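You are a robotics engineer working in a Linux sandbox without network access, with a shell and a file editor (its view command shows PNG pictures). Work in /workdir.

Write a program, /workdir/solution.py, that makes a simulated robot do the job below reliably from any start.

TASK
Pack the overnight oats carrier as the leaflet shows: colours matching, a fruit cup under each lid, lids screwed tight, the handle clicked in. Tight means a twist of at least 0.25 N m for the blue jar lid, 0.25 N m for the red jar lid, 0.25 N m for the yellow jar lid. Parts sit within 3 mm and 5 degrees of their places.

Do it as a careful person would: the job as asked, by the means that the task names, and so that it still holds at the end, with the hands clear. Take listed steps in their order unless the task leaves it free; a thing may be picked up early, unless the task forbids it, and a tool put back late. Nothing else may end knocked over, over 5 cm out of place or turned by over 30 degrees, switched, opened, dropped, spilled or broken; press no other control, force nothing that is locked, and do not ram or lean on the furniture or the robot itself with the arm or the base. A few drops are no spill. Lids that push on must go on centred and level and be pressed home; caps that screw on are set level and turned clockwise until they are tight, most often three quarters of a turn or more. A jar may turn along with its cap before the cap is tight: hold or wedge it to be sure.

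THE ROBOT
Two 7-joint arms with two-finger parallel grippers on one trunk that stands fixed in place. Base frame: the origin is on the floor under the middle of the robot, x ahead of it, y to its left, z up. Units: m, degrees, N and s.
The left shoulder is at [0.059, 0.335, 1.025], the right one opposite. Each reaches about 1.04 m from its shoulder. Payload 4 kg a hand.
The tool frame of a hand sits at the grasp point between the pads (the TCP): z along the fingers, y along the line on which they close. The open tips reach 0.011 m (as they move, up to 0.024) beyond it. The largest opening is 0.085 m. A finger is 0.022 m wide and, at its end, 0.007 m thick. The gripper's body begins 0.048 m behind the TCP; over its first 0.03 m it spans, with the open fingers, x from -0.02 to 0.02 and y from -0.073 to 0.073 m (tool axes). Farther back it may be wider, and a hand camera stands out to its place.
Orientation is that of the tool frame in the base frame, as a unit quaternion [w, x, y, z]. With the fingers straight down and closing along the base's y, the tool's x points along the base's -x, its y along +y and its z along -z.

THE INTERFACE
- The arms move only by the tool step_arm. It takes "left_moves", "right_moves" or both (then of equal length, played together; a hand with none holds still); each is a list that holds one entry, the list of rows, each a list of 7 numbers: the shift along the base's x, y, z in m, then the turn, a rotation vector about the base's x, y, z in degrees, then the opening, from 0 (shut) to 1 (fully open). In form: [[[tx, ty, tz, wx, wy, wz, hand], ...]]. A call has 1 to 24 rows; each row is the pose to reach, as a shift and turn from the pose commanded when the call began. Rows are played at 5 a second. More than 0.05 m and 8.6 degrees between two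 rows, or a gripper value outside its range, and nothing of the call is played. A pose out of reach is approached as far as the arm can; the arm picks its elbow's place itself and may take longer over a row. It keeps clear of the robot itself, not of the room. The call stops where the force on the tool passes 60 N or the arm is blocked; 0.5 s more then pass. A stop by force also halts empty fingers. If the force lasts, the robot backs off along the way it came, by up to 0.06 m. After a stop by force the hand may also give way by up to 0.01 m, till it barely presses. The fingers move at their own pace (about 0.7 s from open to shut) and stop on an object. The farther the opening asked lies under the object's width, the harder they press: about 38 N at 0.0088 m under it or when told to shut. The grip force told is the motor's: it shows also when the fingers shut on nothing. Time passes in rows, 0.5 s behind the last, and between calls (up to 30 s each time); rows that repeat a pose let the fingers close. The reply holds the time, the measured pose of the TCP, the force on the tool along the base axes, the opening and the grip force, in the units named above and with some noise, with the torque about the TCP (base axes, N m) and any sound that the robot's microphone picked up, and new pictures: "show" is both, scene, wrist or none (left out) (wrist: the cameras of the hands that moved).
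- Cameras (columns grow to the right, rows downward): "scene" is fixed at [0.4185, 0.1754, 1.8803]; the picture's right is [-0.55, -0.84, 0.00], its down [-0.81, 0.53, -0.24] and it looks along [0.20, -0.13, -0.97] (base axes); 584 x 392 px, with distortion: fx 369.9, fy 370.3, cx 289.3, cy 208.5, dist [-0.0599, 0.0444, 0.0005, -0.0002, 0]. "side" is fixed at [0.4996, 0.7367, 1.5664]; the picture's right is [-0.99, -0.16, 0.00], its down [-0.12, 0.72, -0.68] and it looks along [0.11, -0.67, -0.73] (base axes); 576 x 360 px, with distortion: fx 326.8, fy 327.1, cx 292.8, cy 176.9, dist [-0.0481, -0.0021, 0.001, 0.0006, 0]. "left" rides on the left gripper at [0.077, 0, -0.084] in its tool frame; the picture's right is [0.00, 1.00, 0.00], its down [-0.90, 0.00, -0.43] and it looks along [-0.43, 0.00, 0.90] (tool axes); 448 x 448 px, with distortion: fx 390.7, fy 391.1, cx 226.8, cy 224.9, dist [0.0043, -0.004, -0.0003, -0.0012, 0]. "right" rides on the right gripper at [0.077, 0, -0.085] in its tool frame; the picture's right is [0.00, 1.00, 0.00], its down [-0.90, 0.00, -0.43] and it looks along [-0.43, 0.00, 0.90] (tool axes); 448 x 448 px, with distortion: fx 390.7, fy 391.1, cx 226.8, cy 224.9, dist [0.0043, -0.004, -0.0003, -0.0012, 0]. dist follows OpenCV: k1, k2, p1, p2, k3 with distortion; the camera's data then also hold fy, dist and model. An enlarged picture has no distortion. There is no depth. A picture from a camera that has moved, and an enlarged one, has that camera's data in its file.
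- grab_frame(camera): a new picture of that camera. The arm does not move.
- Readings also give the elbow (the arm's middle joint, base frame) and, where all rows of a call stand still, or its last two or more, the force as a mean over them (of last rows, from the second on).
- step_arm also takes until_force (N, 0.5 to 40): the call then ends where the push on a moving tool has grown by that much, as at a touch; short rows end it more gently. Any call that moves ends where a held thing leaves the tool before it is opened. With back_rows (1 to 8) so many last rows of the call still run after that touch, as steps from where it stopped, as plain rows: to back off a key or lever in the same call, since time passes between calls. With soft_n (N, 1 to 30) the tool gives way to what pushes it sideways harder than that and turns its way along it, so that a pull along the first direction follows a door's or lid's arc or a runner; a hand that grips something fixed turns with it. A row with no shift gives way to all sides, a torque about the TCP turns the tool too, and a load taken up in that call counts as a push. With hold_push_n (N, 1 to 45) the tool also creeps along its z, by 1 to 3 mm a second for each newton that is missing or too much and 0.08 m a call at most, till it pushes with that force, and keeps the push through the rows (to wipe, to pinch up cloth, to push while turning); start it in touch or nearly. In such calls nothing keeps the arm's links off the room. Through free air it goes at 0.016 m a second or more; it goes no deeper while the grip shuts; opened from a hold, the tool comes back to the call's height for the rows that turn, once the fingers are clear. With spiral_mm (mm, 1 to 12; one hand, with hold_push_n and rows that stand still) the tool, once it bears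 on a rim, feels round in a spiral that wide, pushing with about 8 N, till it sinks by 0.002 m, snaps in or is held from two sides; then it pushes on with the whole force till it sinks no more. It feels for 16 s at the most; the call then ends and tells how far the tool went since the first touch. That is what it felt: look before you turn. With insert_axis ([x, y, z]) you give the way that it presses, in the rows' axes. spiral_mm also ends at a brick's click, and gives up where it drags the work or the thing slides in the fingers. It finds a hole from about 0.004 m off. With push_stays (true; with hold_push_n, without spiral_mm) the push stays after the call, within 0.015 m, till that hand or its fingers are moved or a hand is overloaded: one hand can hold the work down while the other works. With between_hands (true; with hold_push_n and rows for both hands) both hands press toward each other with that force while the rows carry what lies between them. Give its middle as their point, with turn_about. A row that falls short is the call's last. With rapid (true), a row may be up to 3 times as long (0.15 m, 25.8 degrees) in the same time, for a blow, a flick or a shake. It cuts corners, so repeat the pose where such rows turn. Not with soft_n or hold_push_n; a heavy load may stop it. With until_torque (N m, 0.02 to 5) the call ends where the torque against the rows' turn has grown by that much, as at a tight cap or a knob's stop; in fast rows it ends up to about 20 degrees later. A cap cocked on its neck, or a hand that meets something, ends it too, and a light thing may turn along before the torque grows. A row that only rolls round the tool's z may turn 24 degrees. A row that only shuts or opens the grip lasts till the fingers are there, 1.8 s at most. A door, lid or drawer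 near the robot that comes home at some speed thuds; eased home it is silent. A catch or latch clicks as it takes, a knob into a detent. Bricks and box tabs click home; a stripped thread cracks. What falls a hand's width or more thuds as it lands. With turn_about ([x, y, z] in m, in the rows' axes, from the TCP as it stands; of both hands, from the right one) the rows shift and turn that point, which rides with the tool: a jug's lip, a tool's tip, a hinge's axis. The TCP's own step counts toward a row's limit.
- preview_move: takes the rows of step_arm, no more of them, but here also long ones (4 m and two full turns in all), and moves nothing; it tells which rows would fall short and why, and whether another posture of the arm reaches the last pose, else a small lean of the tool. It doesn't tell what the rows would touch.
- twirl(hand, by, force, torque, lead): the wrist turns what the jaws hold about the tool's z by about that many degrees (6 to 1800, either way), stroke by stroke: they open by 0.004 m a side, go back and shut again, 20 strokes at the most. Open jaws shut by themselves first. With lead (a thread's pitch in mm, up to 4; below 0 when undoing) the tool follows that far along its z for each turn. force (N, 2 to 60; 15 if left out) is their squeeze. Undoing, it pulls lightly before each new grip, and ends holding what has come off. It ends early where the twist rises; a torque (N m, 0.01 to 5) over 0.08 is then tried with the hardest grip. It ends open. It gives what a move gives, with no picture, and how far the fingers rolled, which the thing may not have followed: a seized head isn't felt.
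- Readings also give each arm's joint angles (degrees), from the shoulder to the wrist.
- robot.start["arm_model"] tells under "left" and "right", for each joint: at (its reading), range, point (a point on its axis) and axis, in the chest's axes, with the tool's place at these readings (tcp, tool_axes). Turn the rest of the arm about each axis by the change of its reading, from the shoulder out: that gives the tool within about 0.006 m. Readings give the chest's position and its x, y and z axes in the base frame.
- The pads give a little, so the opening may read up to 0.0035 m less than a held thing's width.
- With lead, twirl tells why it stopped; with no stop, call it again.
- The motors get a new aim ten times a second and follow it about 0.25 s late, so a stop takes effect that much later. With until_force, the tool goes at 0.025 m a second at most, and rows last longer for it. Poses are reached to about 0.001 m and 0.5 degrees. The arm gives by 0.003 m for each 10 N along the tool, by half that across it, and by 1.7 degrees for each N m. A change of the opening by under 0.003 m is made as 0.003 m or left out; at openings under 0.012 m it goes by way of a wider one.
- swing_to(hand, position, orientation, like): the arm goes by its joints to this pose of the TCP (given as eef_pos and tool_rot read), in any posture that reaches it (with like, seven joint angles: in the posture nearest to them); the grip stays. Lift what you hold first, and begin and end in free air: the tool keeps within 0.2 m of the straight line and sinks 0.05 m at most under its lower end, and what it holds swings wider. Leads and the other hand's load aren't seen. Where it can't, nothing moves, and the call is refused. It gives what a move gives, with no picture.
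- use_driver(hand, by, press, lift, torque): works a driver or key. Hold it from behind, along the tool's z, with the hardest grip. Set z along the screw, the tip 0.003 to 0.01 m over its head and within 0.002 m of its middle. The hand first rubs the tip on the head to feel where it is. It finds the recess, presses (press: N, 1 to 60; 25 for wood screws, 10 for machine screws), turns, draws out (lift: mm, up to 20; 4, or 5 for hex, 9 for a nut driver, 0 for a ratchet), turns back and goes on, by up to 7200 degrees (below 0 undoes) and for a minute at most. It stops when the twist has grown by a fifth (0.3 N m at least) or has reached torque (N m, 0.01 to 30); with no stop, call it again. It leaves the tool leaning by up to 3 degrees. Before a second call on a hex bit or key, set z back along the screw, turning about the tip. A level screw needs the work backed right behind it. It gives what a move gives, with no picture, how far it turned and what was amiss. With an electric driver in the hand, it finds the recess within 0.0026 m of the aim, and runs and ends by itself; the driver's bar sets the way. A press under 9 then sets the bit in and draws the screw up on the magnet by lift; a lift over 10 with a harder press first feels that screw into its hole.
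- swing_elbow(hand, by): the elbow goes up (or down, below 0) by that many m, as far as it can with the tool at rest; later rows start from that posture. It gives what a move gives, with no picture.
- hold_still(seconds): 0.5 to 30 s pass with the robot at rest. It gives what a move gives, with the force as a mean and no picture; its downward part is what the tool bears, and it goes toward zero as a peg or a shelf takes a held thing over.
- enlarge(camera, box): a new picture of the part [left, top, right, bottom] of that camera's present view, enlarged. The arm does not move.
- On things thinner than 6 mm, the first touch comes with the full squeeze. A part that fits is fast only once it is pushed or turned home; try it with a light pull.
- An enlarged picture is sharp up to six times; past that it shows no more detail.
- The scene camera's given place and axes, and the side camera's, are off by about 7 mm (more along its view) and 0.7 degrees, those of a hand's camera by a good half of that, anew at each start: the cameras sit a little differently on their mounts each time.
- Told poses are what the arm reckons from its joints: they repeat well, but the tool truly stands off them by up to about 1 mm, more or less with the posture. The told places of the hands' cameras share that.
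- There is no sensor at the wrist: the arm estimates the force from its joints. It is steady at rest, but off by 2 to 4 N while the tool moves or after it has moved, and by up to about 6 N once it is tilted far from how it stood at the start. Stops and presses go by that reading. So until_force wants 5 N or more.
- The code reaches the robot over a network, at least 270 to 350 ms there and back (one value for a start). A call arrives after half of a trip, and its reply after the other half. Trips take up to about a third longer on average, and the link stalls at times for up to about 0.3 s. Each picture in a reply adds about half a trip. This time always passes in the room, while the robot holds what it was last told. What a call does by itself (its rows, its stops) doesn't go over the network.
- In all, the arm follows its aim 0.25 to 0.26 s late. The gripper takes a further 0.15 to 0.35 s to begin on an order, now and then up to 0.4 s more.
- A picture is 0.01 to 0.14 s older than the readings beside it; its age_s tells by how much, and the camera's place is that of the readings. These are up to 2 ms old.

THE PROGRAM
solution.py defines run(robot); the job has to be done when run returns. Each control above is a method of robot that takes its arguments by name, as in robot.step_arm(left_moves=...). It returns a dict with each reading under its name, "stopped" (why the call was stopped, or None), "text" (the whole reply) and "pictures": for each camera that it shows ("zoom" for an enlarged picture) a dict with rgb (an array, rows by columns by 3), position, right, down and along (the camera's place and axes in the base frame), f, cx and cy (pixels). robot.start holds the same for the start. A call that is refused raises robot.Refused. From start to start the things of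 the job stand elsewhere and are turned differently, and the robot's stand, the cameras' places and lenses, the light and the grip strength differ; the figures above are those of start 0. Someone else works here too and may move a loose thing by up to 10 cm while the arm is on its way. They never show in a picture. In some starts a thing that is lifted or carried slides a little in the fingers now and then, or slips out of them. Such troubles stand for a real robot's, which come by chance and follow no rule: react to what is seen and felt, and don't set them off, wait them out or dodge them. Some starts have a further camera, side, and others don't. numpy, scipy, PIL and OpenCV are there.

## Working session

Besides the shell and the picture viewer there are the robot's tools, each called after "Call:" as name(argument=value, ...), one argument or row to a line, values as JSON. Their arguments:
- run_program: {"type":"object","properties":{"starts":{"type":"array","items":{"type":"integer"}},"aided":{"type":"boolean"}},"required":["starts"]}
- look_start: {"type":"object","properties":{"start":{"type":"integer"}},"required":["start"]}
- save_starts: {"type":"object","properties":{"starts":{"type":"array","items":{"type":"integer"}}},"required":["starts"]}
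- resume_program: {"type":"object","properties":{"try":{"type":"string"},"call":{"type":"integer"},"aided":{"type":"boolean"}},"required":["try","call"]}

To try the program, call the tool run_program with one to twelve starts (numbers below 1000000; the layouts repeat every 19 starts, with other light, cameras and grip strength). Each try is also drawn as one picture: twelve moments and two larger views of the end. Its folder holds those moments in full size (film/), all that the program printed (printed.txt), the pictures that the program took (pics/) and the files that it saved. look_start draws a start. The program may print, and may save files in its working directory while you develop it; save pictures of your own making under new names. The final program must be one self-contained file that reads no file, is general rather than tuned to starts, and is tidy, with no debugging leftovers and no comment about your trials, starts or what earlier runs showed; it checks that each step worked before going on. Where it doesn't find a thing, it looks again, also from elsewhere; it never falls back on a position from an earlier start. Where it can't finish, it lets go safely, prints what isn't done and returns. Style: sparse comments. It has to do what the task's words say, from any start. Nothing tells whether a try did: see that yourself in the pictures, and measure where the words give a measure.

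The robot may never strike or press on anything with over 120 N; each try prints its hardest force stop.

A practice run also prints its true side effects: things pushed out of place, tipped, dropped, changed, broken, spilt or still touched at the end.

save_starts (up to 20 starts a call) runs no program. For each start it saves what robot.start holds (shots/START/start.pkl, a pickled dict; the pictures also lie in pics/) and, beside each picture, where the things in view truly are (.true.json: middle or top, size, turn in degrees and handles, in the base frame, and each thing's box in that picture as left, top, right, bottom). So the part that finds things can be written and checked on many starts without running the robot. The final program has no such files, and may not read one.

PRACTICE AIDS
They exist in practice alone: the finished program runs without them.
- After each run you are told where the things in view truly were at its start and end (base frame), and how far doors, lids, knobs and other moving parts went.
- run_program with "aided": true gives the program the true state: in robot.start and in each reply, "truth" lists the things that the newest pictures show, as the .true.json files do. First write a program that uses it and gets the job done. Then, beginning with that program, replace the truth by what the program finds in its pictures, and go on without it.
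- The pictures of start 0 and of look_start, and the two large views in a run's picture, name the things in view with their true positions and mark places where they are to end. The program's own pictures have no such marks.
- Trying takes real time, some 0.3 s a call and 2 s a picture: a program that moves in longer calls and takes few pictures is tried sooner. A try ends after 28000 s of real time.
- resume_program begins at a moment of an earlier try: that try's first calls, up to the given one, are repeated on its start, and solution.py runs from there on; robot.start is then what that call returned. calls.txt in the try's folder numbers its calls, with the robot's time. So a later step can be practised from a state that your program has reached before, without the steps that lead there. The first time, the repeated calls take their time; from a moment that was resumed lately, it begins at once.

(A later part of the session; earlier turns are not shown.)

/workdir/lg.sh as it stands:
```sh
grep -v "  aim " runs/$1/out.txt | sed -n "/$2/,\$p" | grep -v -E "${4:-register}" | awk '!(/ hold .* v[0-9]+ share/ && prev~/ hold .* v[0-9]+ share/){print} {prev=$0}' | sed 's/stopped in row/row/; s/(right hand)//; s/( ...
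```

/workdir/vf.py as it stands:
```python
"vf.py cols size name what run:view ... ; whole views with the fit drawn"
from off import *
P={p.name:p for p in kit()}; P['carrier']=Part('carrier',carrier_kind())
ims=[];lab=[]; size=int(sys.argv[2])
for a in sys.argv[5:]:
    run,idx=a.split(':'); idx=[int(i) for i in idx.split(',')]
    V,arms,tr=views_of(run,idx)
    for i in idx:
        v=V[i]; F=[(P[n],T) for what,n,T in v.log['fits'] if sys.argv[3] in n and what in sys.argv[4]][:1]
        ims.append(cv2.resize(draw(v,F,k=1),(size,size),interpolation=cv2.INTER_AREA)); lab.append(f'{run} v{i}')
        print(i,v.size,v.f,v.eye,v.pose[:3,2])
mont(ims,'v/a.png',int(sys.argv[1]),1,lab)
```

Call:
run_program(
  starts=[0,3,6,13,23,26,28,29,33,35],
  aided=true,
)

```text
start 0: the program ran to its end; ended at 1230 s after 494 calls; force stops 0; side effects: none; picture: runs/017_start0/film.png
truly, at the start (base frame, m): blue oats jar middle [0.807, 0.309, 0.789], turned 173.0 degrees; blueberry cup middle [0.811, 0.194, 0.767], turned -117.0 degrees; blue picnic spoon middle [0.715, -0.3, 0.806], turned -90.0 degrees; red oats jar middle [0.69, 0.454, 0.765], turned -105.0 degrees; raspberry cup middle [0.71, 0.23, 0.767], turned -90.0 degrees; red picnic spoon middle [0.715, -0.355, 0.806], turned -90.0 degrees; yellow oats jar middle [0.506, 0.115, 0.765], turned -170.0 degrees; banana cup middle [0.71, 0.31, 0.767], turned -90.0 degrees; yellow picnic spoon middle [0.715, -0.245, 0.806], turned -90.0 degrees; ice pack middle [0.773, -0.372, 0.783], turned -93.0 degrees; ice pack middle [0.619, 0.32, 0.783], turned 10.0 degrees; blue jar lid middle [0.763, -0.477, 0.768], turned -92.0 degrees; red jar lid middle [0.568, -0.317, 0.764], turned 73.0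 degrees; yellow jar lid middle [0.671, -0.436, 0.768], turned 120.0 degrees; carry handle middle [0.8, -0.05, 0.826], turned -90.0 degrees; jar carrier middle [0.661, -0.05, 0.771], turned -90.0 degrees
truly, at the end (base frame, m): blue oats jar middle [0.638, 0.028, 0.795], turned 176.0 degrees; blueberry cup middle [0.638, 0.027, 0.829], turned -48.0 degrees; blue picnic spoon middle [0.685, 0.027, 0.812], turned -90.0 degrees; red oats jar middle [0.638, -0.051, 0.795], turned -94.0 degrees; raspberry cup middle [0.638, -0.051, 0.829], turned -113.0 degrees; red picnic spoon middle [0.685, -0.051, 0.812], turned -90.0 degrees; yellow oats jar middle [0.638, -0.129, 0.795], turned -93.0 degrees; banana cup middle [0.637, -0.129, 0.829], turned -114.0 degrees; yellow picnic spoon middle [0.685, -0.129, 0.812], turned -90.0 degrees; ice pack middle [0.716, -0.098, 0.789], turned -90.0 degrees; ice pack middle [0.716, -0.003, 0.789], turned 90.0 degrees; blue jar lid middle [0.638, 0.028, 0.83], turned 133.0 degrees; red jar lid middle [0.638, -0.051, 0.83], turned 126.0 degrees; yellow jar lid middle [0.638, -0.129, 0.83], turned -128.0 degrees; carry handle middle [0.662, -0.05, 0.833], turned -90.0 degrees
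yellow cup: it could not be lifted
blue lid: it does not go in
The carrier is packed.

start 3: the program ran to its end; ended at 1048 s after 421 calls; force stops 0; side effects: jars spoon0 on the floor; picture: runs/017_start3/film.png
truly, at the start (base frame, m): blue oats jar middle [0.625, 0.39, 0.789], turned -90.0 degrees; blueberry cup middle [0.812, 0.464, 0.767], turned -88.0 degrees; blue picnic spoon middle [0.715, -0.15, 0.806], turned -90.0 degrees; red oats jar middle [0.586, 0.505, 0.789], turned 118.0 degrees; raspberry cup middle [0.71, 0.38, 0.767], turned -90.0 degrees; red picnic spoon middle [0.715, -0.205, 0.806], turned -90.0 degrees; yellow oats jar middle [0.641, 0.316, 0.789], turned -69.0 degrees; banana cup middle [0.722, 0.469, 0.767], turned -63.0 degrees; yellow picnic spoon middle [0.715, -0.095, 0.806], turned -90.0 degrees; ice pack middle [0.759, -0.38, 0.749], turned 14.0 degrees; ice pack middle [0.786, 0.284, 0.783], turned 118.0 degrees; blue jar lid middle [0.606, -0.298, 0.768], turned -111.0 degrees; red jar lid middle [0.635, -0.143, 0.768], turned -25.0 degrees; yellow jar lid middle [0.807, -0.161, 0.768], turned 46.0 degrees; carry handle middle [0.8, 0.1, 0.826], turned -90.0 degrees; jar carrier middle [0.661, 0.1, 0.771], turned -90.0 degrees
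truly, at the end (base frame, m): blue oats jar middle [0.644, 0.179, 0.795], turned -6.0 degrees; blueberry cup middle [0.644, 0.178, 0.829], turned -23.0 degrees; blue picnic spoon middle [0.364, 0.493, 0.006], turned -135.0 degrees; red oats jar middle [0.641, 0.101, 0.795], turned 175.0 degrees; raspberry cup middle [0.641, 0.1, 0.829], turned -170.0 degrees; red picnic spoon middle [0.715, -0.205, 0.806], turned -90.0 degrees; yellow oats jar middle [0.638, 0.023, 0.795], turned -6.0 degrees; banana cup middle [0.638, 0.023, 0.829], turned 5.0 degrees; yellow picnic spoon middle [0.715, -0.095, 0.806], turned -90.0 degrees; ice pack middle [0.717, 0.05, 0.789], turned -92.0 degrees; ice pack middle [0.72, 0.146, 0.789], turned 88.0 degrees; blue jar lid middle [0.644, 0.179, 0.83], turned 22.0 degrees; red jar lid middle [0.641, 0.101, 0.83], turned 131.0 degrees; yellow jar lid middle [0.638, 0.023, 0.83], turned -117.0 degrees; carry handle middle [0.8, 0.1, 0.826], turned -90.0 degrees
blue spoon: the carrier had moved
blue spoon: the carrier had moved
blue spoon: there is no free way
blue spoon: there is no free way
blue spoon: there is no free way
blue spoon: there is no free way
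blue spoon: there is no free way
blue spoon: there is no free way
blue spoon: there is no free way
Stopped: the blue spoon could not be packed
Not done: blue spoon, red spoon, yellow spoon, handle

start 6: the program ran to its end; ended at 1303 s after 508 calls; force stops 0; side effects: none; picture: runs/017_start6/film.png
truly, at the start (base frame, m): blue oats jar middle [0.778, 0.201, 0.789], turned -170.0 degrees; blueberry cup middle [0.818, 0.293, 0.767], turned -99.0 degrees; blue picnic spoon middle [0.715, -0.25, 0.806], turned -90.0 degrees; red oats jar middle [0.612, 0.4, 0.789], turned -117.0 degrees; raspberry cup middle [0.72, 0.291, 0.767], turned -2.0 degrees; red picnic spoon middle [0.715, -0.305, 0.806], turned -90.0 degrees; yellow oats jar middle [0.675, 0.208, 0.789], turned -122.0 degrees; banana cup middle [0.709, 0.388, 0.767], turned 147.0 degrees; yellow picnic spoon middle [0.715, -0.195, 0.806], turned -90.0 degrees; ice pack middle [0.684, -0.423, 0.783], turned 6.0 degrees; ice pack middle [0.599, 0.285, 0.783], turned 105.0 degrees; blue jar lid middle [0.582, -0.285, 0.768], turned 150.0 degrees; red jar lid middle [0.625, -0.2, 0.768], turned -90.0 degrees; yellow jar lid middle [0.81, -0.199, 0.768], turned -24.0 degrees; carry handle middle [0.8, 0.0, 0.826], turned -90.0 degrees; jar carrier middle [0.661, 0.0, 0.771], turned -90.0 degrees
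truly, at the end (base frame, m): blue oats jar middle [0.64, 0.078, 0.795], turned 176.0 degrees; blueberry cup middle [0.64, 0.078, 0.829], turned 137.0 degrees; blue picnic spoon middle [0.687, 0.077, 0.812], turned -90.0 degrees; red oats jar middle [0.639, 0.0, 0.795], turned -94.0 degrees; raspberry cup middle [0.639, 0.001, 0.829], turned -103.0 degrees; red picnic spoon middle [0.686, 0.0, 0.812], turned -90.0 degrees; yellow oats jar middle [0.638, -0.078, 0.795], turned 86.0 degrees; banana cup middle [0.637, -0.078, 0.829], turned -148.0 degrees; yellow picnic spoon middle [0.685, -0.078, 0.812], turned -91.0 degrees; ice pack middle [0.715, -0.049, 0.789], turned 89.0 degrees; ice pack middle [0.717, 0.046, 0.789], turned -90.0 degrees; blue jar lid middle [0.64, 0.078, 0.83], turned 170.0 degrees; red jar lid middle [0.639, 0.0, 0.83], turned -65.0 degrees; yellow jar lid middle [0.638, -0.078, 0.83], turned 178.0 degrees; carry handle middle [0.663, 0.0, 0.833], turned -91.0 degrees
left ice pack: the left arm was stopped: stopped in row 5 (left hand): the held thing left the tool; the commanded pose is now the measured one
blue spoon: there is no free way
blue spoon: there is no free way
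The carrier is packed.

start 13: the program ran to its end; ended at 1213 s after 514 calls; force stops 0; side effects: none; picture: runs/017_start13/film.png
truly, at the start (base frame, m): blue oats jar middle [0.632, 0.379, 0.789], turned -7.0 degrees; blueberry cup middle [0.801, 0.233, 0.767], turned -54.0 degrees; blue picnic spoon middle [0.715, -0.2, 0.806], turned -90.0 degrees; red oats jar middle [0.609, 0.46, 0.789], turned -85.0 degrees; raspberry cup middle [0.727, 0.322, 0.767], turned -160.0 degrees; red picnic spoon middle [0.715, -0.255, 0.806], turned -90.0 degrees; yellow oats jar middle [0.642, 0.239, 0.789], turned -20.0 degrees; banana cup middle [0.713, 0.4, 0.767], turned 73.0 degrees; yellow picnic spoon middle [0.715, -0.145, 0.806], turned -90.0 degrees; ice pack middle [0.699, -0.397, 0.769], turned -177.0 degrees; ice pack middle [0.813, 0.412, 0.783], turned -54.0 degrees; blue jar lid middle [0.775, -0.326, 0.768], turned 0.0 degrees; red jar lid middle [0.627, -0.216, 0.768], turned -120.0 degrees; yellow jar lid middle [0.784, -0.221, 0.768], turned 4.0 degrees; carry handle middle [0.8, 0.05, 0.826], turned -90.0 degrees; jar carrier middle [0.661, 0.05, 0.771], turned -90.0 degrees
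truly, at the end (base frame, m): blue oats jar middle [0.639, 0.128, 0.795], turned 86.0 degrees; blueberry cup middle [0.639, 0.129, 0.829], turned -87.0 degrees; blue picnic spoon middle [0.686, 0.128, 0.812], turned -90.0 degrees; red oats jar middle [0.638, 0.05, 0.795], turned -4.0 degrees; raspberry cup middle [0.638, 0.05, 0.829], turned 161.0 degrees; red picnic spoon middle [0.685, 0.05, 0.812], turned -90.0 degrees; yellow oats jar middle [0.638, -0.028, 0.795], turned -4.0 degrees; banana cup middle [0.638, -0.028, 0.829], turned 39.0 degrees; yellow picnic spoon middle [0.685, -0.028, 0.812], turned -90.0 degrees; ice pack middle [0.715, 0.002, 0.789], turned -90.0 degrees; ice pack middle [0.717, 0.098, 0.789], turned -90.0 degrees; blue jar lid middle [0.639, 0.128, 0.83], turned 124.0 degrees; red jar lid middle [0.638, 0.05, 0.83], turned 22.0 degrees; yellow jar lid middle [0.638, -0.028, 0.83], turned 168.0 degrees; carry handle middle [0.662, 0.05, 0.833], turned -90.0 degrees
yellow spoon: it is not seen in its seat
handle: it does not go in
The carrier is packed.

start 23: the program ran to its end; ended at 1231 s after 513 calls; force stops 0; side effects: none; picture: runs/017_start23/film.png
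truly, at the start (base frame, m): blue oats jar middle [0.612, 0.326, 0.789], turned 84.0 degrees; blueberry cup middle [0.74, 0.255, 0.767], turned 39.0 degrees; blue picnic spoon middle [0.715, -0.2, 0.806], turned -90.0 degrees; red oats jar middle [0.523, 0.507, 0.765], turned -112.0 degrees; raspberry cup middle [0.71, 0.33, 0.767], turned -90.0 degrees; red picnic spoon middle [0.715, -0.255, 0.806], turned -90.0 degrees; yellow oats jar middle [0.593, 0.238, 0.789], turned 30.0 degrees; banana cup middle [0.735, 0.423, 0.767], turned -162.0 degrees; yellow picnic spoon middle [0.715, -0.145, 0.806], turned -90.0 degrees; ice pack middle [0.637, -0.373, 0.783], turned 174.0 degrees; ice pack middle [0.816, 0.299, 0.783], turned 123.0 degrees; blue jar lid middle [0.786, -0.338, 0.768], turned -180.0 degrees; red jar lid middle [0.608, -0.218, 0.768], turned 175.0 degrees; yellow jar lid middle [0.833, -0.21, 0.764], turned 56.0 degrees; carry handle middle [0.8, 0.05, 0.826], turned -90.0 degrees; jar carrier middle [0.661, 0.05, 0.771], turned -90.0 degrees
truly, at the end (base frame, m): blue oats jar middle [0.641, 0.127, 0.795], turned 176.0 degrees; blueberry cup middle [0.64, 0.126, 0.829], turned 41.0 degrees; blue picnic spoon middle [0.688, 0.127, 0.812], turned -91.0 degrees; red oats jar middle [0.639, 0.049, 0.795], turned -5.0 degrees; raspberry cup middle [0.639, 0.049, 0.829], turned 178.0 degrees; red picnic spoon middle [0.687, 0.048, 0.812], turned -91.0 degrees; yellow oats jar middle [0.638, -0.029, 0.795], turned 176.0 degrees; banana cup middle [0.637, -0.029, 0.829], turned 158.0 degrees; yellow picnic spoon middle [0.685, -0.03, 0.812], turned -91.0 degrees; ice pack middle [0.716, 0.0, 0.789], turned 89.0 degrees; ice pack middle [0.718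, 0.095, 0.789], turned 89.0 degrees; blue jar lid middle [0.641, 0.127, 0.83], turned -61.0 degrees; red jar lid middle [0.639, 0.049, 0.83], turned -55.0 degrees; yellow jar lid middle [0.638, -0.029, 0.83], turned -77.0 degrees; carry handle middle [0.663, 0.049, 0.833], turned -91.0 degrees
truly, parts that move: cutlery drawer slides from 0 (shut) to 340 (open) mm: 0 at the start, 0 to 0 on the way, 0 at the end
blue cup: the left arm was stopped: stopped in row 5 (left hand): the held thing left the tool; the commanded pose is now the measured one
red cup: the left arm was stopped: stopped in row 4 (left hand): the held thing left the tool; the commanded pose is now the measured one
red spoon: it is not in the hand
The carrier is packed.

start 26: the program ran to its end; ended at 1260 s after 512 calls; force stops 0; side effects: none; picture: runs/017_start26/film.png
truly, at the start (base frame, m): blue oats jar middle [0.625, 0.39, 0.789], turned -90.0 degrees; blueberry cup middle [0.787, 0.403, 0.767], turned 152.0 degrees; blue picnic spoon middle [0.715, -0.15, 0.806], turned -90.0 degrees; red oats jar middle [0.583, 0.508, 0.789], turned 162.0 degrees; raspberry cup middle [0.71, 0.38, 0.767], turned -90.0 degrees; red picnic spoon middle [0.715, -0.205, 0.806], turned -90.0 degrees; yellow oats jar middle [0.631, 0.294, 0.789], turned -151.0 degrees; banana cup middle [0.695, 0.453, 0.767], turned -152.0 degrees; yellow picnic spoon middle [0.715, -0.095, 0.806], turned -90.0 degrees; ice pack middle [0.653, -0.27, 0.783], turned 27.0 degrees; ice pack middle [0.8, 0.495, 0.783], turned 93.0 degrees; blue jar lid middle [0.794, -0.273, 0.768], turned 152.0 degrees; red jar lid middle [0.569, -0.092, 0.765], turned 78.0 degrees; yellow jar lid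 middle [0.625, -0.19, 0.768], turned -90.0 degrees; carry handle middle [0.8, 0.1, 0.826], turned -90.0 degrees; jar carrier middle [0.661, 0.1, 0.771], turned -90.0 degrees
truly, at the end (base frame, m): blue oats jar middle [0.64, 0.177, 0.795], turned -4.0 degrees; blueberry cup middle [0.641, 0.177, 0.829], turned 8.0 degrees; blue picnic spoon middle [0.688, 0.176, 0.812], turned -91.0 degrees; red oats jar middle [0.64, 0.099, 0.795], turned 176.0 degrees; raspberry cup middle [0.64, 0.099, 0.829], turned -131.0 degrees; red picnic spoon middle [0.687, 0.098, 0.812], turned -90.0 degrees; yellow oats jar middle [0.639, 0.021, 0.795], turned 176.0 degrees; banana cup middle [0.639, 0.021, 0.829], turned 158.0 degrees; yellow picnic spoon middle [0.686, 0.02, 0.812], turned -90.0 degrees; ice pack middle [0.715, 0.05, 0.789], turned -91.0 degrees; ice pack middle [0.718, 0.146, 0.789], turned 89.0 degrees; blue jar lid middle [0.64, 0.177, 0.83], turned -10.0 degrees; red jar lid middle [0.64, 0.099, 0.83], turned -10.0 degrees; yellow jar lid middle [0.639, 0.021, 0.83], turned 44.0 degrees; carry handle middle [0.664, 0.099, 0.834], turned -91.0 degrees
yellow jar: it has slid in the fingers
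yellow jar: it has slid in the fingers
yellow jar: the left arm was stopped: stopped in row 4 (left hand): the held thing left the tool; the commanded pose is now the measured one
handle: it is not fast yet
handle: it is not fast yet
handle: the fingers did not meet it
handle: it is not fast yet
handle: the fingers did not meet it
handle: the fingers did not meet it
handle: it is not fast yet
handle: it is not fast yet
handle: it is not fast yet
Stopped: the handle could not be packed
Not done: handle

start 28: the program ran to its end; ended at 1220 s after 496 calls; force stops 0; side effects: none; picture: runs/017_start28/film.png
truly, at the start (base frame, m): blue oats jar middle [0.784, 0.437, 0.765], turned -28.0 degrees; blueberry cup middle [0.807, 0.133, 0.767], turned 131.0 degrees; blue picnic spoon middle [0.715, -0.3, 0.806], turned -90.0 degrees; red oats jar middle [0.518, 0.287, 0.765], turned -5.0 degrees; raspberry cup middle [0.665, 0.22, 0.767], turned -138.0 degrees; red picnic spoon middle [0.715, -0.355, 0.806], turned -90.0 degrees; yellow oats jar middle [0.51, 0.149, 0.765], turned -90.0 degrees; banana cup middle [0.71, 0.31, 0.767], turned -90.0 degrees; yellow picnic spoon middle [0.715, -0.245, 0.806], turned -90.0 degrees; ice pack middle [0.652, -0.445, 0.783], turned 92.0 degrees; ice pack middle [0.757, 0.244, 0.783], turned -177.0 degrees; blue jar lid middle [0.583, -0.455, 0.768], turned -54.0 degrees; red jar lid middle [0.641, -0.365, 0.768], turned -83.0 degrees; yellow jar lid middle [0.788, -0.334, 0.768], turned -51.0 degrees; carry handle middle [0.8, -0.05, 0.826], turned -90.0 degrees; jar carrier middle [0.661, -0.05, 0.771], turned -90.0 degrees
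truly, at the end (base frame, m): blue oats jar middle [0.641, 0.028, 0.795], turned -4.0 degrees; blueberry cup middle [0.641, 0.028, 0.829], turned -160.0 degrees; blue picnic spoon middle [0.689, 0.028, 0.812], turned -90.0 degrees; red oats jar middle [0.641, -0.05, 0.795], turned -94.0 degrees; raspberry cup middle [0.641, -0.05, 0.829], turned 164.0 degrees; red picnic spoon middle [0.689, -0.049, 0.812], turned -91.0 degrees; yellow oats jar middle [0.641, -0.128, 0.795], turned -94.0 degrees; banana cup middle [0.641, -0.127, 0.829], turned -85.0 degrees; yellow picnic spoon middle [0.688, -0.128, 0.812], turned -90.0 degrees; ice pack middle [0.719, -0.097, 0.789], turned 90.0 degrees; ice pack middle [0.719, -0.002, 0.789], turned -90.0 degrees; blue jar lid middle [0.641, 0.028, 0.83], turned 173.0 degrees; red jar lid middle [0.641, -0.05, 0.83], turned 118.0 degrees; yellow jar lid middle [0.641, -0.128, 0.83], turned 4.0 degrees; carry handle middle [0.665, -0.049, 0.834], turned -90.0 degrees
yellow jar: it has slid in the fingers
yellow jar: it has slid in the fingers
yellow cup: the left arm was stopped: stopped in row 8 (left hand): the held thing left the tool; the commanded pose is now the measured one
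handle: it has slid in the fingers
handle: it has slid in the fingers
handle: it has slid in the fingers
handle: it has slid in the fingers
handle: it has slid in the fingers
handle: it has slid in the fingers
handle: it has slid in the fingers
handle: it has slid in the fingers
handle: it has slid in the fingers
Stopped: the handle could not be packed
Not done: handle

start 29: the program ran to its end; ended at 1237 s after 479 calls; force stops 0; side effects: none; picture: runs/017_start29/film.png
truly, at the start (base frame, m): blue oats jar middle [0.585, 0.591, 0.765], turned 93.0 degrees; blueberry cup middle [0.626, 0.289, 0.767], turned 146.0 degrees; blue picnic spoon middle [0.715, -0.15, 0.806], turned -90.0 degrees; red oats jar middle [0.702, 0.548, 0.784], turned -45.0 degrees; raspberry cup middle [0.71, 0.38, 0.767], turned -90.0 degrees; red picnic spoon middle [0.715, -0.205, 0.806], turned -90.0 degrees; yellow oats jar middle [0.516, 0.401, 0.765], turned -99.0 degrees; banana cup middle [0.71, 0.46, 0.767], turned -90.0 degrees; yellow picnic spoon middle [0.715, -0.095, 0.806], turned -90.0 degrees; ice pack middle [0.585, -0.101, 0.783], turned 170.0 degrees; ice pack middle [0.65, 0.376, 0.783], turned 81.0 degrees; blue jar lid middle [0.606, -0.343, 0.764], turned 166.0 degrees; red jar lid middle [0.787, -0.244, 0.768], turned 91.0 degrees; yellow jar lid middle [0.772, -0.149, 0.768], turned -13.0 degrees; carry handle middle [0.8, 0.1, 0.826], turned -90.0 degrees
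truly, at the end (base frame, m): blue oats jar middle [0.64, 0.178, 0.795], turned -4.0 degrees; blueberry cup middle [0.641, 0.177, 0.829], turned 100.0 degrees; blue picnic spoon middle [0.688, 0.177, 0.812], turned -90.0 degrees; red oats jar middle [0.64, 0.1, 0.795], turned -94.0 degrees; raspberry cup middle [0.639, 0.1, 0.829], turned -80.0 degrees; red picnic spoon middle [0.687, 0.099, 0.812], turned -91.0 degrees; yellow oats jar middle [0.639, 0.022, 0.795], turned 86.0 degrees; banana cup middle [0.639, 0.021, 0.829], turned -140.0 degrees; yellow picnic spoon middle [0.687, 0.021, 0.812], turned -90.0 degrees; ice pack middle [0.717, 0.052, 0.789], turned -91.0 degrees; ice pack middle [0.718, 0.146, 0.789], turned 90.0 degrees; blue jar lid middle [0.64, 0.178, 0.83], turned 152.0 degrees; red jar lid middle [0.64, 0.1, 0.83], turned -88.0 degrees; yellow jar lid middle [0.639, 0.022, 0.83], turned -110.0 degrees; carry handle middle [0.664, 0.099, 0.833], turned -91.0 degrees
truly, parts that move: cutlery drawer slides from 0 (shut) to 340 (open) mm: 0 at the start, 0 to 0 on the way, 0 at the end
blue jar: it has moved
yellow lid: no grasp reaches it
yellow lid: no grasp reaches it
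The carrier is packed.

start 33: the program ran to its end; ended at 1455 s after 588 calls; force stops 0; side effects: none; picture: runs/017_start33/film.png
truly, at the start (base frame, m): blue oats jar middle [0.643, 0.237, 0.789], turned -92.0 degrees; blueberry cup middle [0.731, 0.134, 0.767], turned -135.0 degrees; blue picnic spoon middle [0.715, -0.3, 0.806], turned -90.0 degrees; red oats jar middle [0.509, 0.383, 0.765], turned 172.0 degrees; raspberry cup middle [0.71, 0.23, 0.767], turned -90.0 degrees; red picnic spoon middle [0.715, -0.355, 0.806], turned -90.0 degrees; yellow oats jar middle [0.62, 0.161, 0.789], turned -2.0 degrees; banana cup middle [0.71, 0.31, 0.767], turned -90.0 degrees; yellow picnic spoon middle [0.715, -0.245, 0.806], turned -90.0 degrees; ice pack middle [0.762, -0.343, 0.783], turned 93.0 degrees; ice pack middle [0.868, 0.27, 0.749], turned 133.0 degrees; blue jar lid middle [0.811, -0.436, 0.768], turned 141.0 degrees; red jar lid middle [0.562, -0.34, 0.763], turned -131.0 degrees; yellow jar lid middle [0.834, -0.288, 0.764], turned -169.0 degrees; carry handle middle [0.8, -0.05, 0.826], turned -90.0 degrees; jar carrier middle [0.661, -0.05, 0.771], turned -90.0 degrees
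truly, at the end (base frame, m): blue oats jar middle [0.639, 0.029, 0.795], turned -4.0 degrees; blueberry cup middle [0.639, 0.029, 0.829], turned -45.0 degrees; blue picnic spoon middle [0.686, 0.028, 0.812], turned -90.0 degrees; red oats jar middle [0.639, -0.049, 0.795], turned -4.0 degrees; raspberry cup middle [0.639, -0.049, 0.829], turned -131.0 degrees; red picnic spoon middle [0.686, -0.049, 0.812], turned -90.0 degrees; yellow oats jar middle [0.639, -0.127, 0.795], turned -94.0 degrees; banana cup middle [0.639, -0.127, 0.829], turned 127.0 degrees; yellow picnic spoon middle [0.686, -0.127, 0.812], turned -90.0 degrees; ice pack middle [0.717, -0.097, 0.789], turned 90.0 degrees; ice pack middle [0.716, -0.002, 0.789], turned -90.0 degrees; blue jar lid middle [0.639, 0.029, 0.83], turned -117.0 degrees; red jar lid middle [0.639, -0.049, 0.83], turned -78.0 degrees; yellow jar lid middle [0.639, -0.127, 0.83], turned 85.0 degrees; carry handle middle [0.663, -0.049, 0.833], turned -90.0 degrees
truly, parts that move: cutlery drawer slides from 0 (shut) to 340 (open) mm: 0 at the start, 0 to 0 on the way, 0 at the end
red jar: the carrier had moved
red jar: the carrier had moved
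handle: it is not fast yet
handle: it is not fast yet
handle: it is not fast yet
handle: it is not fast yet
handle: it is not fast yet
handle: it is not fast yet
The carrier is packed.

start 35: the program ran to its end; ended at 1098 s after 460 calls; force stops 0; side effects: none; picture: runs/017_start35/film.png
truly, at the start (base frame, m): blue oats jar middle [0.508, 0.305, 0.765], turned 95.0 degrees; blueberry cup middle [0.771, 0.242, 0.767], turned -50.0 degrees; blue picnic spoon middle [0.715, -0.2, 0.806], turned -90.0 degrees; red oats jar middle [0.782, 0.34, 0.789], turned 130.0 degrees; raspberry cup middle [0.71, 0.33, 0.767], turned -90.0 degrees; red picnic spoon middle [0.715, -0.255, 0.806], turned -90.0 degrees; yellow oats jar middle [0.666, 0.251, 0.789], turned 1.0 degrees; banana cup middle [0.71, 0.41, 0.767], turned -90.0 degrees; yellow picnic spoon middle [0.715, -0.145, 0.806], turned -90.0 degrees; ice pack middle [0.595, -0.397, 0.779], turned 103.0 degrees; ice pack middle [0.652, 0.33, 0.783], turned -104.0 degrees; blue jar lid middle [0.631, -0.233, 0.768], turned -48.0 degrees; red jar lid middle [0.778, -0.291, 0.768], turned -109.0 degrees; yellow jar lid middle [0.625, -0.149, 0.768], turned 88.0 degrees; carry handle middle [0.8, 0.05, 0.826], turned -90.0 degrees; jar carrier middle [0.661, 0.05, 0.771], turned -90.0 degrees
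truly, at the end (base frame, m): blue oats jar middle [0.637, 0.128, 0.795], turned -94.0 degrees; blueberry cup middle [0.638, 0.128, 0.829], turned -95.0 degrees; blue picnic spoon middle [0.684, 0.129, 0.812], turned -90.0 degrees; red oats jar middle [0.637, 0.05, 0.795], turned -4.0 degrees; raspberry cup middle [0.637, 0.051, 0.829], turned -80.0 degrees; red picnic spoon middle [0.684, 0.05, 0.812], turned -90.0 degrees; yellow oats jar middle [0.637, -0.028, 0.795], turned -3.0 degrees; banana cup middle [0.636, -0.027, 0.829], turned 103.0 degrees; yellow picnic spoon middle [0.684, -0.027, 0.812], turned -90.0 degrees; ice pack middle [0.715, 0.003, 0.789], turned 90.0 degrees; ice pack middle [0.715, 0.099, 0.789], turned 90.0 degrees; blue jar lid middle [0.637, 0.128, 0.83], turned 76.0 degrees; red jar lid middle [0.637, 0.05, 0.83], turned 68.0 degrees; yellow jar lid middle [0.637, -0.028, 0.83], turned 49.0 degrees; carry handle middle [0.661, 0.05, 0.833], turned -90.0 degrees
The carrier is packed.
```

```bash
cd /workdir; for s in 26 33 13; do echo == $s; ./lg.sh 017_start$s "SNAP pack handle" 42 "register|track|inspect|SNAP|seated|over left|over right"; done
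```

```text
== 26
429 moved? handle 0.62 422.0
429 locate handle share 0.62 n 266 w 2 [800. 99.1 827.5] tilt 0.0 yaw -0.0 err [-0. -0.9 1.5] 0
429 plan handle left target 0 of 1 cost 0.91 pick 0.43 g 0.22 [ -3.86 4.1 145.6 ] 27.99
431 pick handle v139 share 0.69 n 105 w 1 [800.4 99.5 827.2] tilt 0.2 yaw -0.3 err [ 0.4 -0.5 1.2] 0
432 left {'until_force': 9} F [-0.1 1.8 -1.1] T [-0.43 -0.01 -0.1 ] gap 27.4 
433 gripped 19.4 29.2 [ 0.2 1.3 -0.7]
435 hold handle v140 share 0.45 n 42 w 1 [800.6 100.1 858.8] tilt 0.2 yaw -0.2 err [ 0.6 0.1 -0.2] 0
435 slid handle v140 share 0.53 n 50 w 1 [800.6 96.9 857.9] tilt 0.6 yaw 0.1 err [ 0.6 -3.1 -1.1] 0
435 hold change [-0.78 0.41 -0.51 0.08 0.45 0.25] 19.4
435 align 138.61 0.51
438 hold handle v141 share 0.50 n 43 w 1 [662.1 100.4 864.5] tilt 0.4 yaw -0.3 err [0.1 0.4 0.5] 0
438 slid handle v141 share 0.59 n 51 w 1 [662.3 97.8 864. ] tilt 1.1 yaw 0.1 err [ 0.3 -2.2 -0. ] 0
438 hold change [-0.07 0.88 0.21 0.38 -0.02 0.11] 19.4
438 align 1.51 0.53
439 left {'until_force': 7} F [-0.7 1. 2.6] T [-0.11 0. 0.21] gap 19.4 
439 descent handle left 1.32 xy [0.32 0.41]
442 verify handle v142 share 0.67 n 95 w 1 [663. 99.1 833.5] tilt 0.8 yaw -1.0 err [ 1. 0.1 -0.5] 0
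444 over handle v143 share 0.63 n 127 w 1 [662.3 98.6 833.5] tilt 0.1 yaw -0.8 err [ 0.3 -0.4 -0.5] 0
445 left {'until_force': 7} F [ 0.5 0.6 -0.4] T [ 0. 0.08 -0.06] gap 0.0 row 20 : touch
445 touched [0.14 0.69 0.48]
446 left {'until_force': 40} F [-4.5 2.4 23.1] T [ 0.28 0.25 -0.09] gap 0.0 
446 pressed [ 1.24 0.09 -0.22]
451 verify handle v145 share 0.56 n 176 w 2 [663. 99. 834.6] tilt 0.3 yaw -0.8 err [ 0. -0. 0.6] 0
451 FASTENED handle False True 1.82
451 TROUBLE handle it is not fast yet
453 over handle v146 share 0.61 n 123 w 1 [662.6 98.8 834.4] tilt 0.2 yaw -0.7 err [-0.4 -0.2 0.4] 0
454 left {'until_force': 7} F [ 1.1 -1. -0.4] T [0.2 0.38 0.02] gap 0.0 row 20 : touch
454 touched [ 0.46 0.46 -0.42]
455 left {'until_force': 40} F [-5.1 3. 23.5] T [ 0.16 0.38 -0.1 ] gap 0.0 
455 pressed [ 1.36 -0.34 -1.32]
460 verify handle v148 share 0.60 n 181 w 2 [662.8 99.3 834.9] tilt 0.4 yaw -0.9 err [-0.2 0.3 0.9] 0
460 FASTENED handle False True 1.75
460 TROUBLE handle it is not fast yet
462 over handle v149 share 0.62 n 124 w 1 [662.5 98.9 834.3] tilt 0.2 yaw -0.7 err [-0.5 -0.1 0.3] 0
463 left {'until_force': 7} F [0.9 1.9 5.4] T [-0.14 0.38 0.19] gap 0.0 
463 TROUBLE handle the fingers did not meet it
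467 over handle v150 share 0.60 n 120 w 1 [662.8 99.3 834.4] tilt 0.2 yaw -0.8 err [-0.2 0.3 0.4] 0
468 left {'until_force': 7} F [ 0.7 0.7 -1.1] T [-0.01 0.17 0.06] gap 0.0 row 20 : touch
468 touched [ 0.76 -0.59 -0.3 ]
469 left {'until_force': 40} F [-3. 1.4 21.4] T [0.17 0.2 0.18] gap 0.0 
469 pressed [ 1.76 -1.49 -1.3 ]
474 verify handle v152 share 0.59 n 179 w 2 [662.8 98.9 834.9] tilt 0.3 yaw -0.8 err [-0.2 -0.1 0.9] 0
== 33
511 plan handle right target 0 of 1 cost 1.04 pick 0.55 g 0.22 [ -3.86 -4.1 145.6 ] 27.99
513 pick handle v158 share 0.71 n 112 w 1 [800.6 -49.9 826.6] tilt 0.3 yaw -0.0 err [0.6 0.1 0.6] 0
514 right {'until_force': 9} F [ 1.6 -0.1 -0.6] T [0.04 0.25 0.33] gap 26.9 
515 gripped 19.7 25.3 [ 1.3 0.2 -0.1]
517 hold handle v159 share 0.35 n 34 w 0 [800.4 -50.6 858.7] tilt 0.2 yaw -0.1 err [ 0.4 -0.6 -0.3] 0
517 slid handle v159 share 0.37 n 37 w 0 [802.2 -40.3 853.8] tilt 1.5 yaw 1.1 err [ 2.2 9.7 -5.2] 0
517 hold change [-0.69 -0.85 -0.22 -0.31 0.34 0.01] 19.7
517 align 139.03 0.24
520 hold handle v160 share 0.34 n 30 w 0 [661.3 -48.8 864.9] tilt 0.2 yaw -0.2 err [ 0.3 -0.8 0.9] 0
520 slid handle v160 share 0.37 n 34 w 0 [661.4 -45.4 864.1] tilt 1.1 yaw -0.5 err [0.4 2.6 0.1] 0
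520 hold change [ 0.01 -0.6 0.16 -0.27 -0.05 -0.08] 19.7
520 align 0.79 0.29
521 right {'until_force': 7} F [-0.9 -1.8 3.5] T [0.12 0.45 0.57] gap 19.7 
521 descent handle left 1.9 xy [ 0.38 -0.66]
524 verify handle v161 share 0.53 n 75 w 1 [662.5 -49.4 833.4] tilt 0.7 yaw -0.3 err [ 0.5 0.6 -0.6] 0
526 over handle v162 share 0.60 n 123 w 1 [662.4 -47.8 833.5] tilt 0.3 yaw -0.4 err [ 0.4 2.2 -0.5] 0
527 right {'until_force': 7} F [ 1.2 -0.5 1.3] T [0.06 0.37 0.25] gap 0.0 row 20 : touch
527 touched [0.57 0.26 0.41]
528 right {'until_force': 40} F [-3.1 -3. 23.3] T [-0.09 0.48 0.29] gap 0.0 
528 pressed [ 1.17 0.96 -0.39]
533 verify handle v164 share 0.55 n 178 w 1 [661.8 -48.3 834.2] tilt 0.4 yaw -0.5 err [-0.2 1.7 0.2] 0
533 FASTENED handle False True 1.43
533 TROUBLE handle it is not fast yet
535 over handle v165 share 0.59 n 120 w 1 [662. -48. 834.2] tilt 0.2 yaw -0.2 err [-0. 2. 0.2] 0
536 right {'until_force': 7} F [ 1.1 -0.2 0.6] T [0.07 0.35 0.31] gap 0.0 row 20 : touch
536 touched [ 0.14 -0.35 -0.67]
537 right {'until_force': 40} F [-2.4 -1.5 21.8] T [0. 0.36 0.34] gap 0.0 
537 pressed [ 1.24 0.45 -1.07]
542 verify handle v167 share 0.53 n 174 w 1 [662.1 -48.1 834.2] tilt 0.3 yaw -0.4 err [0.1 1.9 0.2] 0
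542 FASTENED handle False True 1.52
542 TROUBLE handle it is not fast yet
544 over handle v168 share 0.59 n 120 w 1 [662.3 -47.9 834.3] tilt 0.2 yaw -0.2 err [0.3 2.1 0.3] 0
545 right {'until_force': 7} F [1.8 0. 0.4] T [0.09 0.41 0.23] gap 0.0 row 20 : touch
545 touched [ 0.25 -0.04 -0.42]
546 right {'until_force': 40} F [-2.5 -2.6 21.7] T [0.03 0.37 0.38] gap 0.0 
546 pressed [ 1.25 0.66 -1.32]
551 verify handle v170 share 0.54 n 176 w 1 [662.2 -48.2 833.9] tilt 0.3 yaw -0.4 err [ 0.2 1.8 -0.1] 0
551 FASTENED handle False True 1.22
551 TROUBLE handle it is not fast yet
553 over handle v171 share 0.60 n 121 w 1 [662.7 -47.7 834. ] tilt 0.2 yaw -0.2 err [0.7 2.3 0. ] 0
554 right {'until_force': 7} F [ 0.2 -0.4 2.3] T [0.08 0.26 0.23] gap 0.0 row 20 : touch
554 touched [-0.41 0.1 -0.43]
== 13
467 plan handle left target 0 of 1 cost 1.03 pick 0.54 g 0.22 [ -3.86 4.1 145.6 ] 27.99
469 pick handle v142 share 0.81 n 128 w 1 [800.2 50.2 827. ] tilt 0.5 yaw 0.3 err [0.2 0.2 1. ] 0
470 left {'until_force': 9} F [-0.8 -1. 2.8] T [ 0.4 -0.18 0.06] gap 26.7 
471 gripped 19.7 33.6 [-0.7 -0.5 2.3]
473 hold handle v143 share 0.53 n 52 w 1 [799.6 50.6 858.6] tilt 1.7 yaw 0.7 err [-0.4 0.6 -0.4] 0
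473 slid handle v143 share 0.56 n 56 w 1 [799.7 49.6 858.2] tilt 1.9 yaw 0.7 err [-0.3 -0.4 -0.8] 0
473 hold change [-1.54 1.95 -0.54 0.98 0.73 0.39] 19.7
473 align 137.82 1.96
476 hold handle v144 share 0.67 n 60 w 1 [661.7 49.6 863.9] tilt 0.9 yaw -0.3 err [-1.3 -0.4 -1.1] 2
476 hold change [-1.61 -1.78 -0.55 -0.43 0.75 -0.15] 19.7
476 align 1.42 0.93
477 left {'until_force': 7} F [-2.4 -0.1 2. ] T [ 0.34 -0.51 0.04] gap 19.7 row 9 : touch
477 descent handle left 21.66 xy [ 0.72 -0.18]
480 hold handle v145 share 0.66 n 61 w 1 [660.9 50.9 870.4] tilt 0.8 yaw -0.2 err [-2.1 -1.1 -1.6] 1
480 hold change [-1.46 -0.15 -0.15 0.18 0.65 0.03] 19.7
480 align 5.95 0.8
482 hold handle v146 share 0.60 n 55 w 1 [662.5 51.4 864.2] tilt 0.2 yaw 0.4 err [-1.5 -0.6 -1.8] 2
482 slid handle v146 share 0.60 n 55 w 1 [663.4 51.3 864.2] tilt 0.8 yaw 0.4 err [-0.6 -0.7 -1.8] 2
482 hold change [-0.29 0.12 0. 0.1 0.14 0.11] 19.7
482 align 0.6 0.47
483 left {'until_force': 7} F [-1.7 -1.2 0.9] T [ 0.5 -0.32 0.06] gap 19.7 row 9 : touch
483 descent handle left 20.48 xy [-0.21 -0.37]
485 left {'until_force': 7} F [ 0.3 -1.3 2.5] T [ 0.58 -0.09 0.04] gap 19.7 row 7 : touch
485 descent handle left 20.48 xy [ 0.51 -0.18]
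487 left {'until_force': 7} F [-1.8 -1. 1.1] T [ 0.52 -0.23 0.25] gap 19.7 row 9 : touch
487 descent handle left 20.58 xy [0.46 0.35]
489 left {'until_force': 7} F [-1.2 -1.4 0.4] T [ 0.29 -0.09 0.17] gap 19.7 row 9 : touch
489 descent handle left 20.48 xy [-0.4 -0.24]
491 left {'until_force': 7} F [-0.9 -0.7 0.9] T [ 0.17 -0.1 -0.03] gap 19.7 row 9 : touch
491 descent handle left 20.78 xy [0.87 0.31]
493 left {'until_force': 7} F [-1.5 -2.2 1.7] T [ 0.3 -0.32 0.23] gap 19.7 row 8 : touch
493 descent handle left 20.68 xy [-0.47 0.1 ]
495 left {'until_force': 7} F [-1.8 -2.1 1.8] T [ 0.35 -0.15 0.3 ] gap 19.7 row 11 : touch
495 descent handle left 20.68 xy [0.64 0.17]
497 TROUBLE handle it does not go in
498 hold handle v147 share 0.62 n 56 w 1 [660.2 56.7 870.2] tilt 1.2 yaw 0.3 err [ 0.2 -1.3 -1.8] 1
498 hold change [-0.17 1.83 0.08 0.85 0.06 0.37] 19.7
498 align 7.08 1.26
500 hold handle v148 share 0.66 n 59 w 1 [662. 51.2 864.5] tilt 0.2 yaw 0.2 err [ 0. -0.8 -1.5] 1
500 hold change [-0.01 0.18 0.06 0.07 0. 0.06] 19.7
500 align 0.3 0.39
501 left {'until_force': 7} F [-2.6 -3.1 5.6] T [ 0.84 -0.03 0.21] gap 19.7 
```

```bash
cd /workdir && ./lg.sh 017_start28 "SNAP pack handle" 14 "register|track|inspect|SNAP|seated"; python3 vf.py 3 448 handle hold 017_start13:143,144,148 017_start33:160 017_start26:141 017_start28:$(grep "hold handle" runs/017_start28/out.txt | head -1 | sed 's/.* v\([0-9]*\) .*/\1/')
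```

```text
474 plan handle right target 0 of 1 cost 1.05 pick 0.57 g 0.22 [ -3.86 -4.1 145.6 ] 27.99
476 pick handle v147 share 0.64 n 100 w 1 [803. -51.5 825.1] tilt 0.3 yaw -0.2 err [ 3. -1.5 -0.9] 0
477 right {'until_force': 9} F [-2.8 -0.6 2.3] T [ 0. -0.37 -0.05] gap 26.9 
478 gripped 19.5 29.4 [-1.9 -1.1 2.6]
480 hold handle v148 share 0.31 n 30 w 0 [802.5 -52.4 860.7] tilt 0.2 yaw -0.2 err [ 2.5 -2.4 -0.3] 1
480 slid handle v148 share 0.43 n 28 w 1 [798.7 -36. 870.6] tilt 13.0 yaw 3.6 err [-1.3 14. 9.6] 1
480 hold change [-0.44 -1. 0.5 -0.45 0.12 -0.05] 19.5
480 align 135.81 0.27
483 hold handle v149 share 0.21 n 19 w 0 [667.1 -50.4 863.7] tilt 0.4 yaw -0.3 err [ 2.1 -2.4 -0.3] 1
483 slid handle v149 share 0.31 n 25 w 0 [664.5 -38.6 870.6] tilt 8.5 yaw 2.3 err [-0.5 9.4 6.6] 1
483 hold change [-0.1 -0.29 0.12 -0.13 0.05 -0.06] 19.5
483 TROUBLE handle it has slid in the fingers
484 hold handle v150 share 0.22 n 20 w 0 [667.1 -50.3 864.1] tilt 0.4 yaw -0.3 err [ 2.1 -2.3 -0.9] 1
484 slid handle v150 share 0.31 n 25 w 0 [664.7 -38.4 870.7] tilt 8.5 yaw 2.4 err [-0.3 9.6 5.7] 1
143 [448 448] 390.9 [0.78 0.15 0.98] [ 0.25 -0.7  -0.67]
144 [448 448] 390.9 [0.64 0.15 0.98] [ 0.24 -0.73 -0.64]
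148 [448 448] 390.9 [0.64 0.15 0.98] [ 0.26 -0.73 -0.63]
160 [448 448] 390.9 [ 0.64 -0.15  0.98] [ 0.23  0.72 -0.66]
141 [448 448] 390.9 [0.64 0.2  0.99] [ 0.23 -0.72 -0.66]
148 [448 448] 390.9 [ 0.78 -0.15  0.99] [ 0.24  0.72 -0.65]
```

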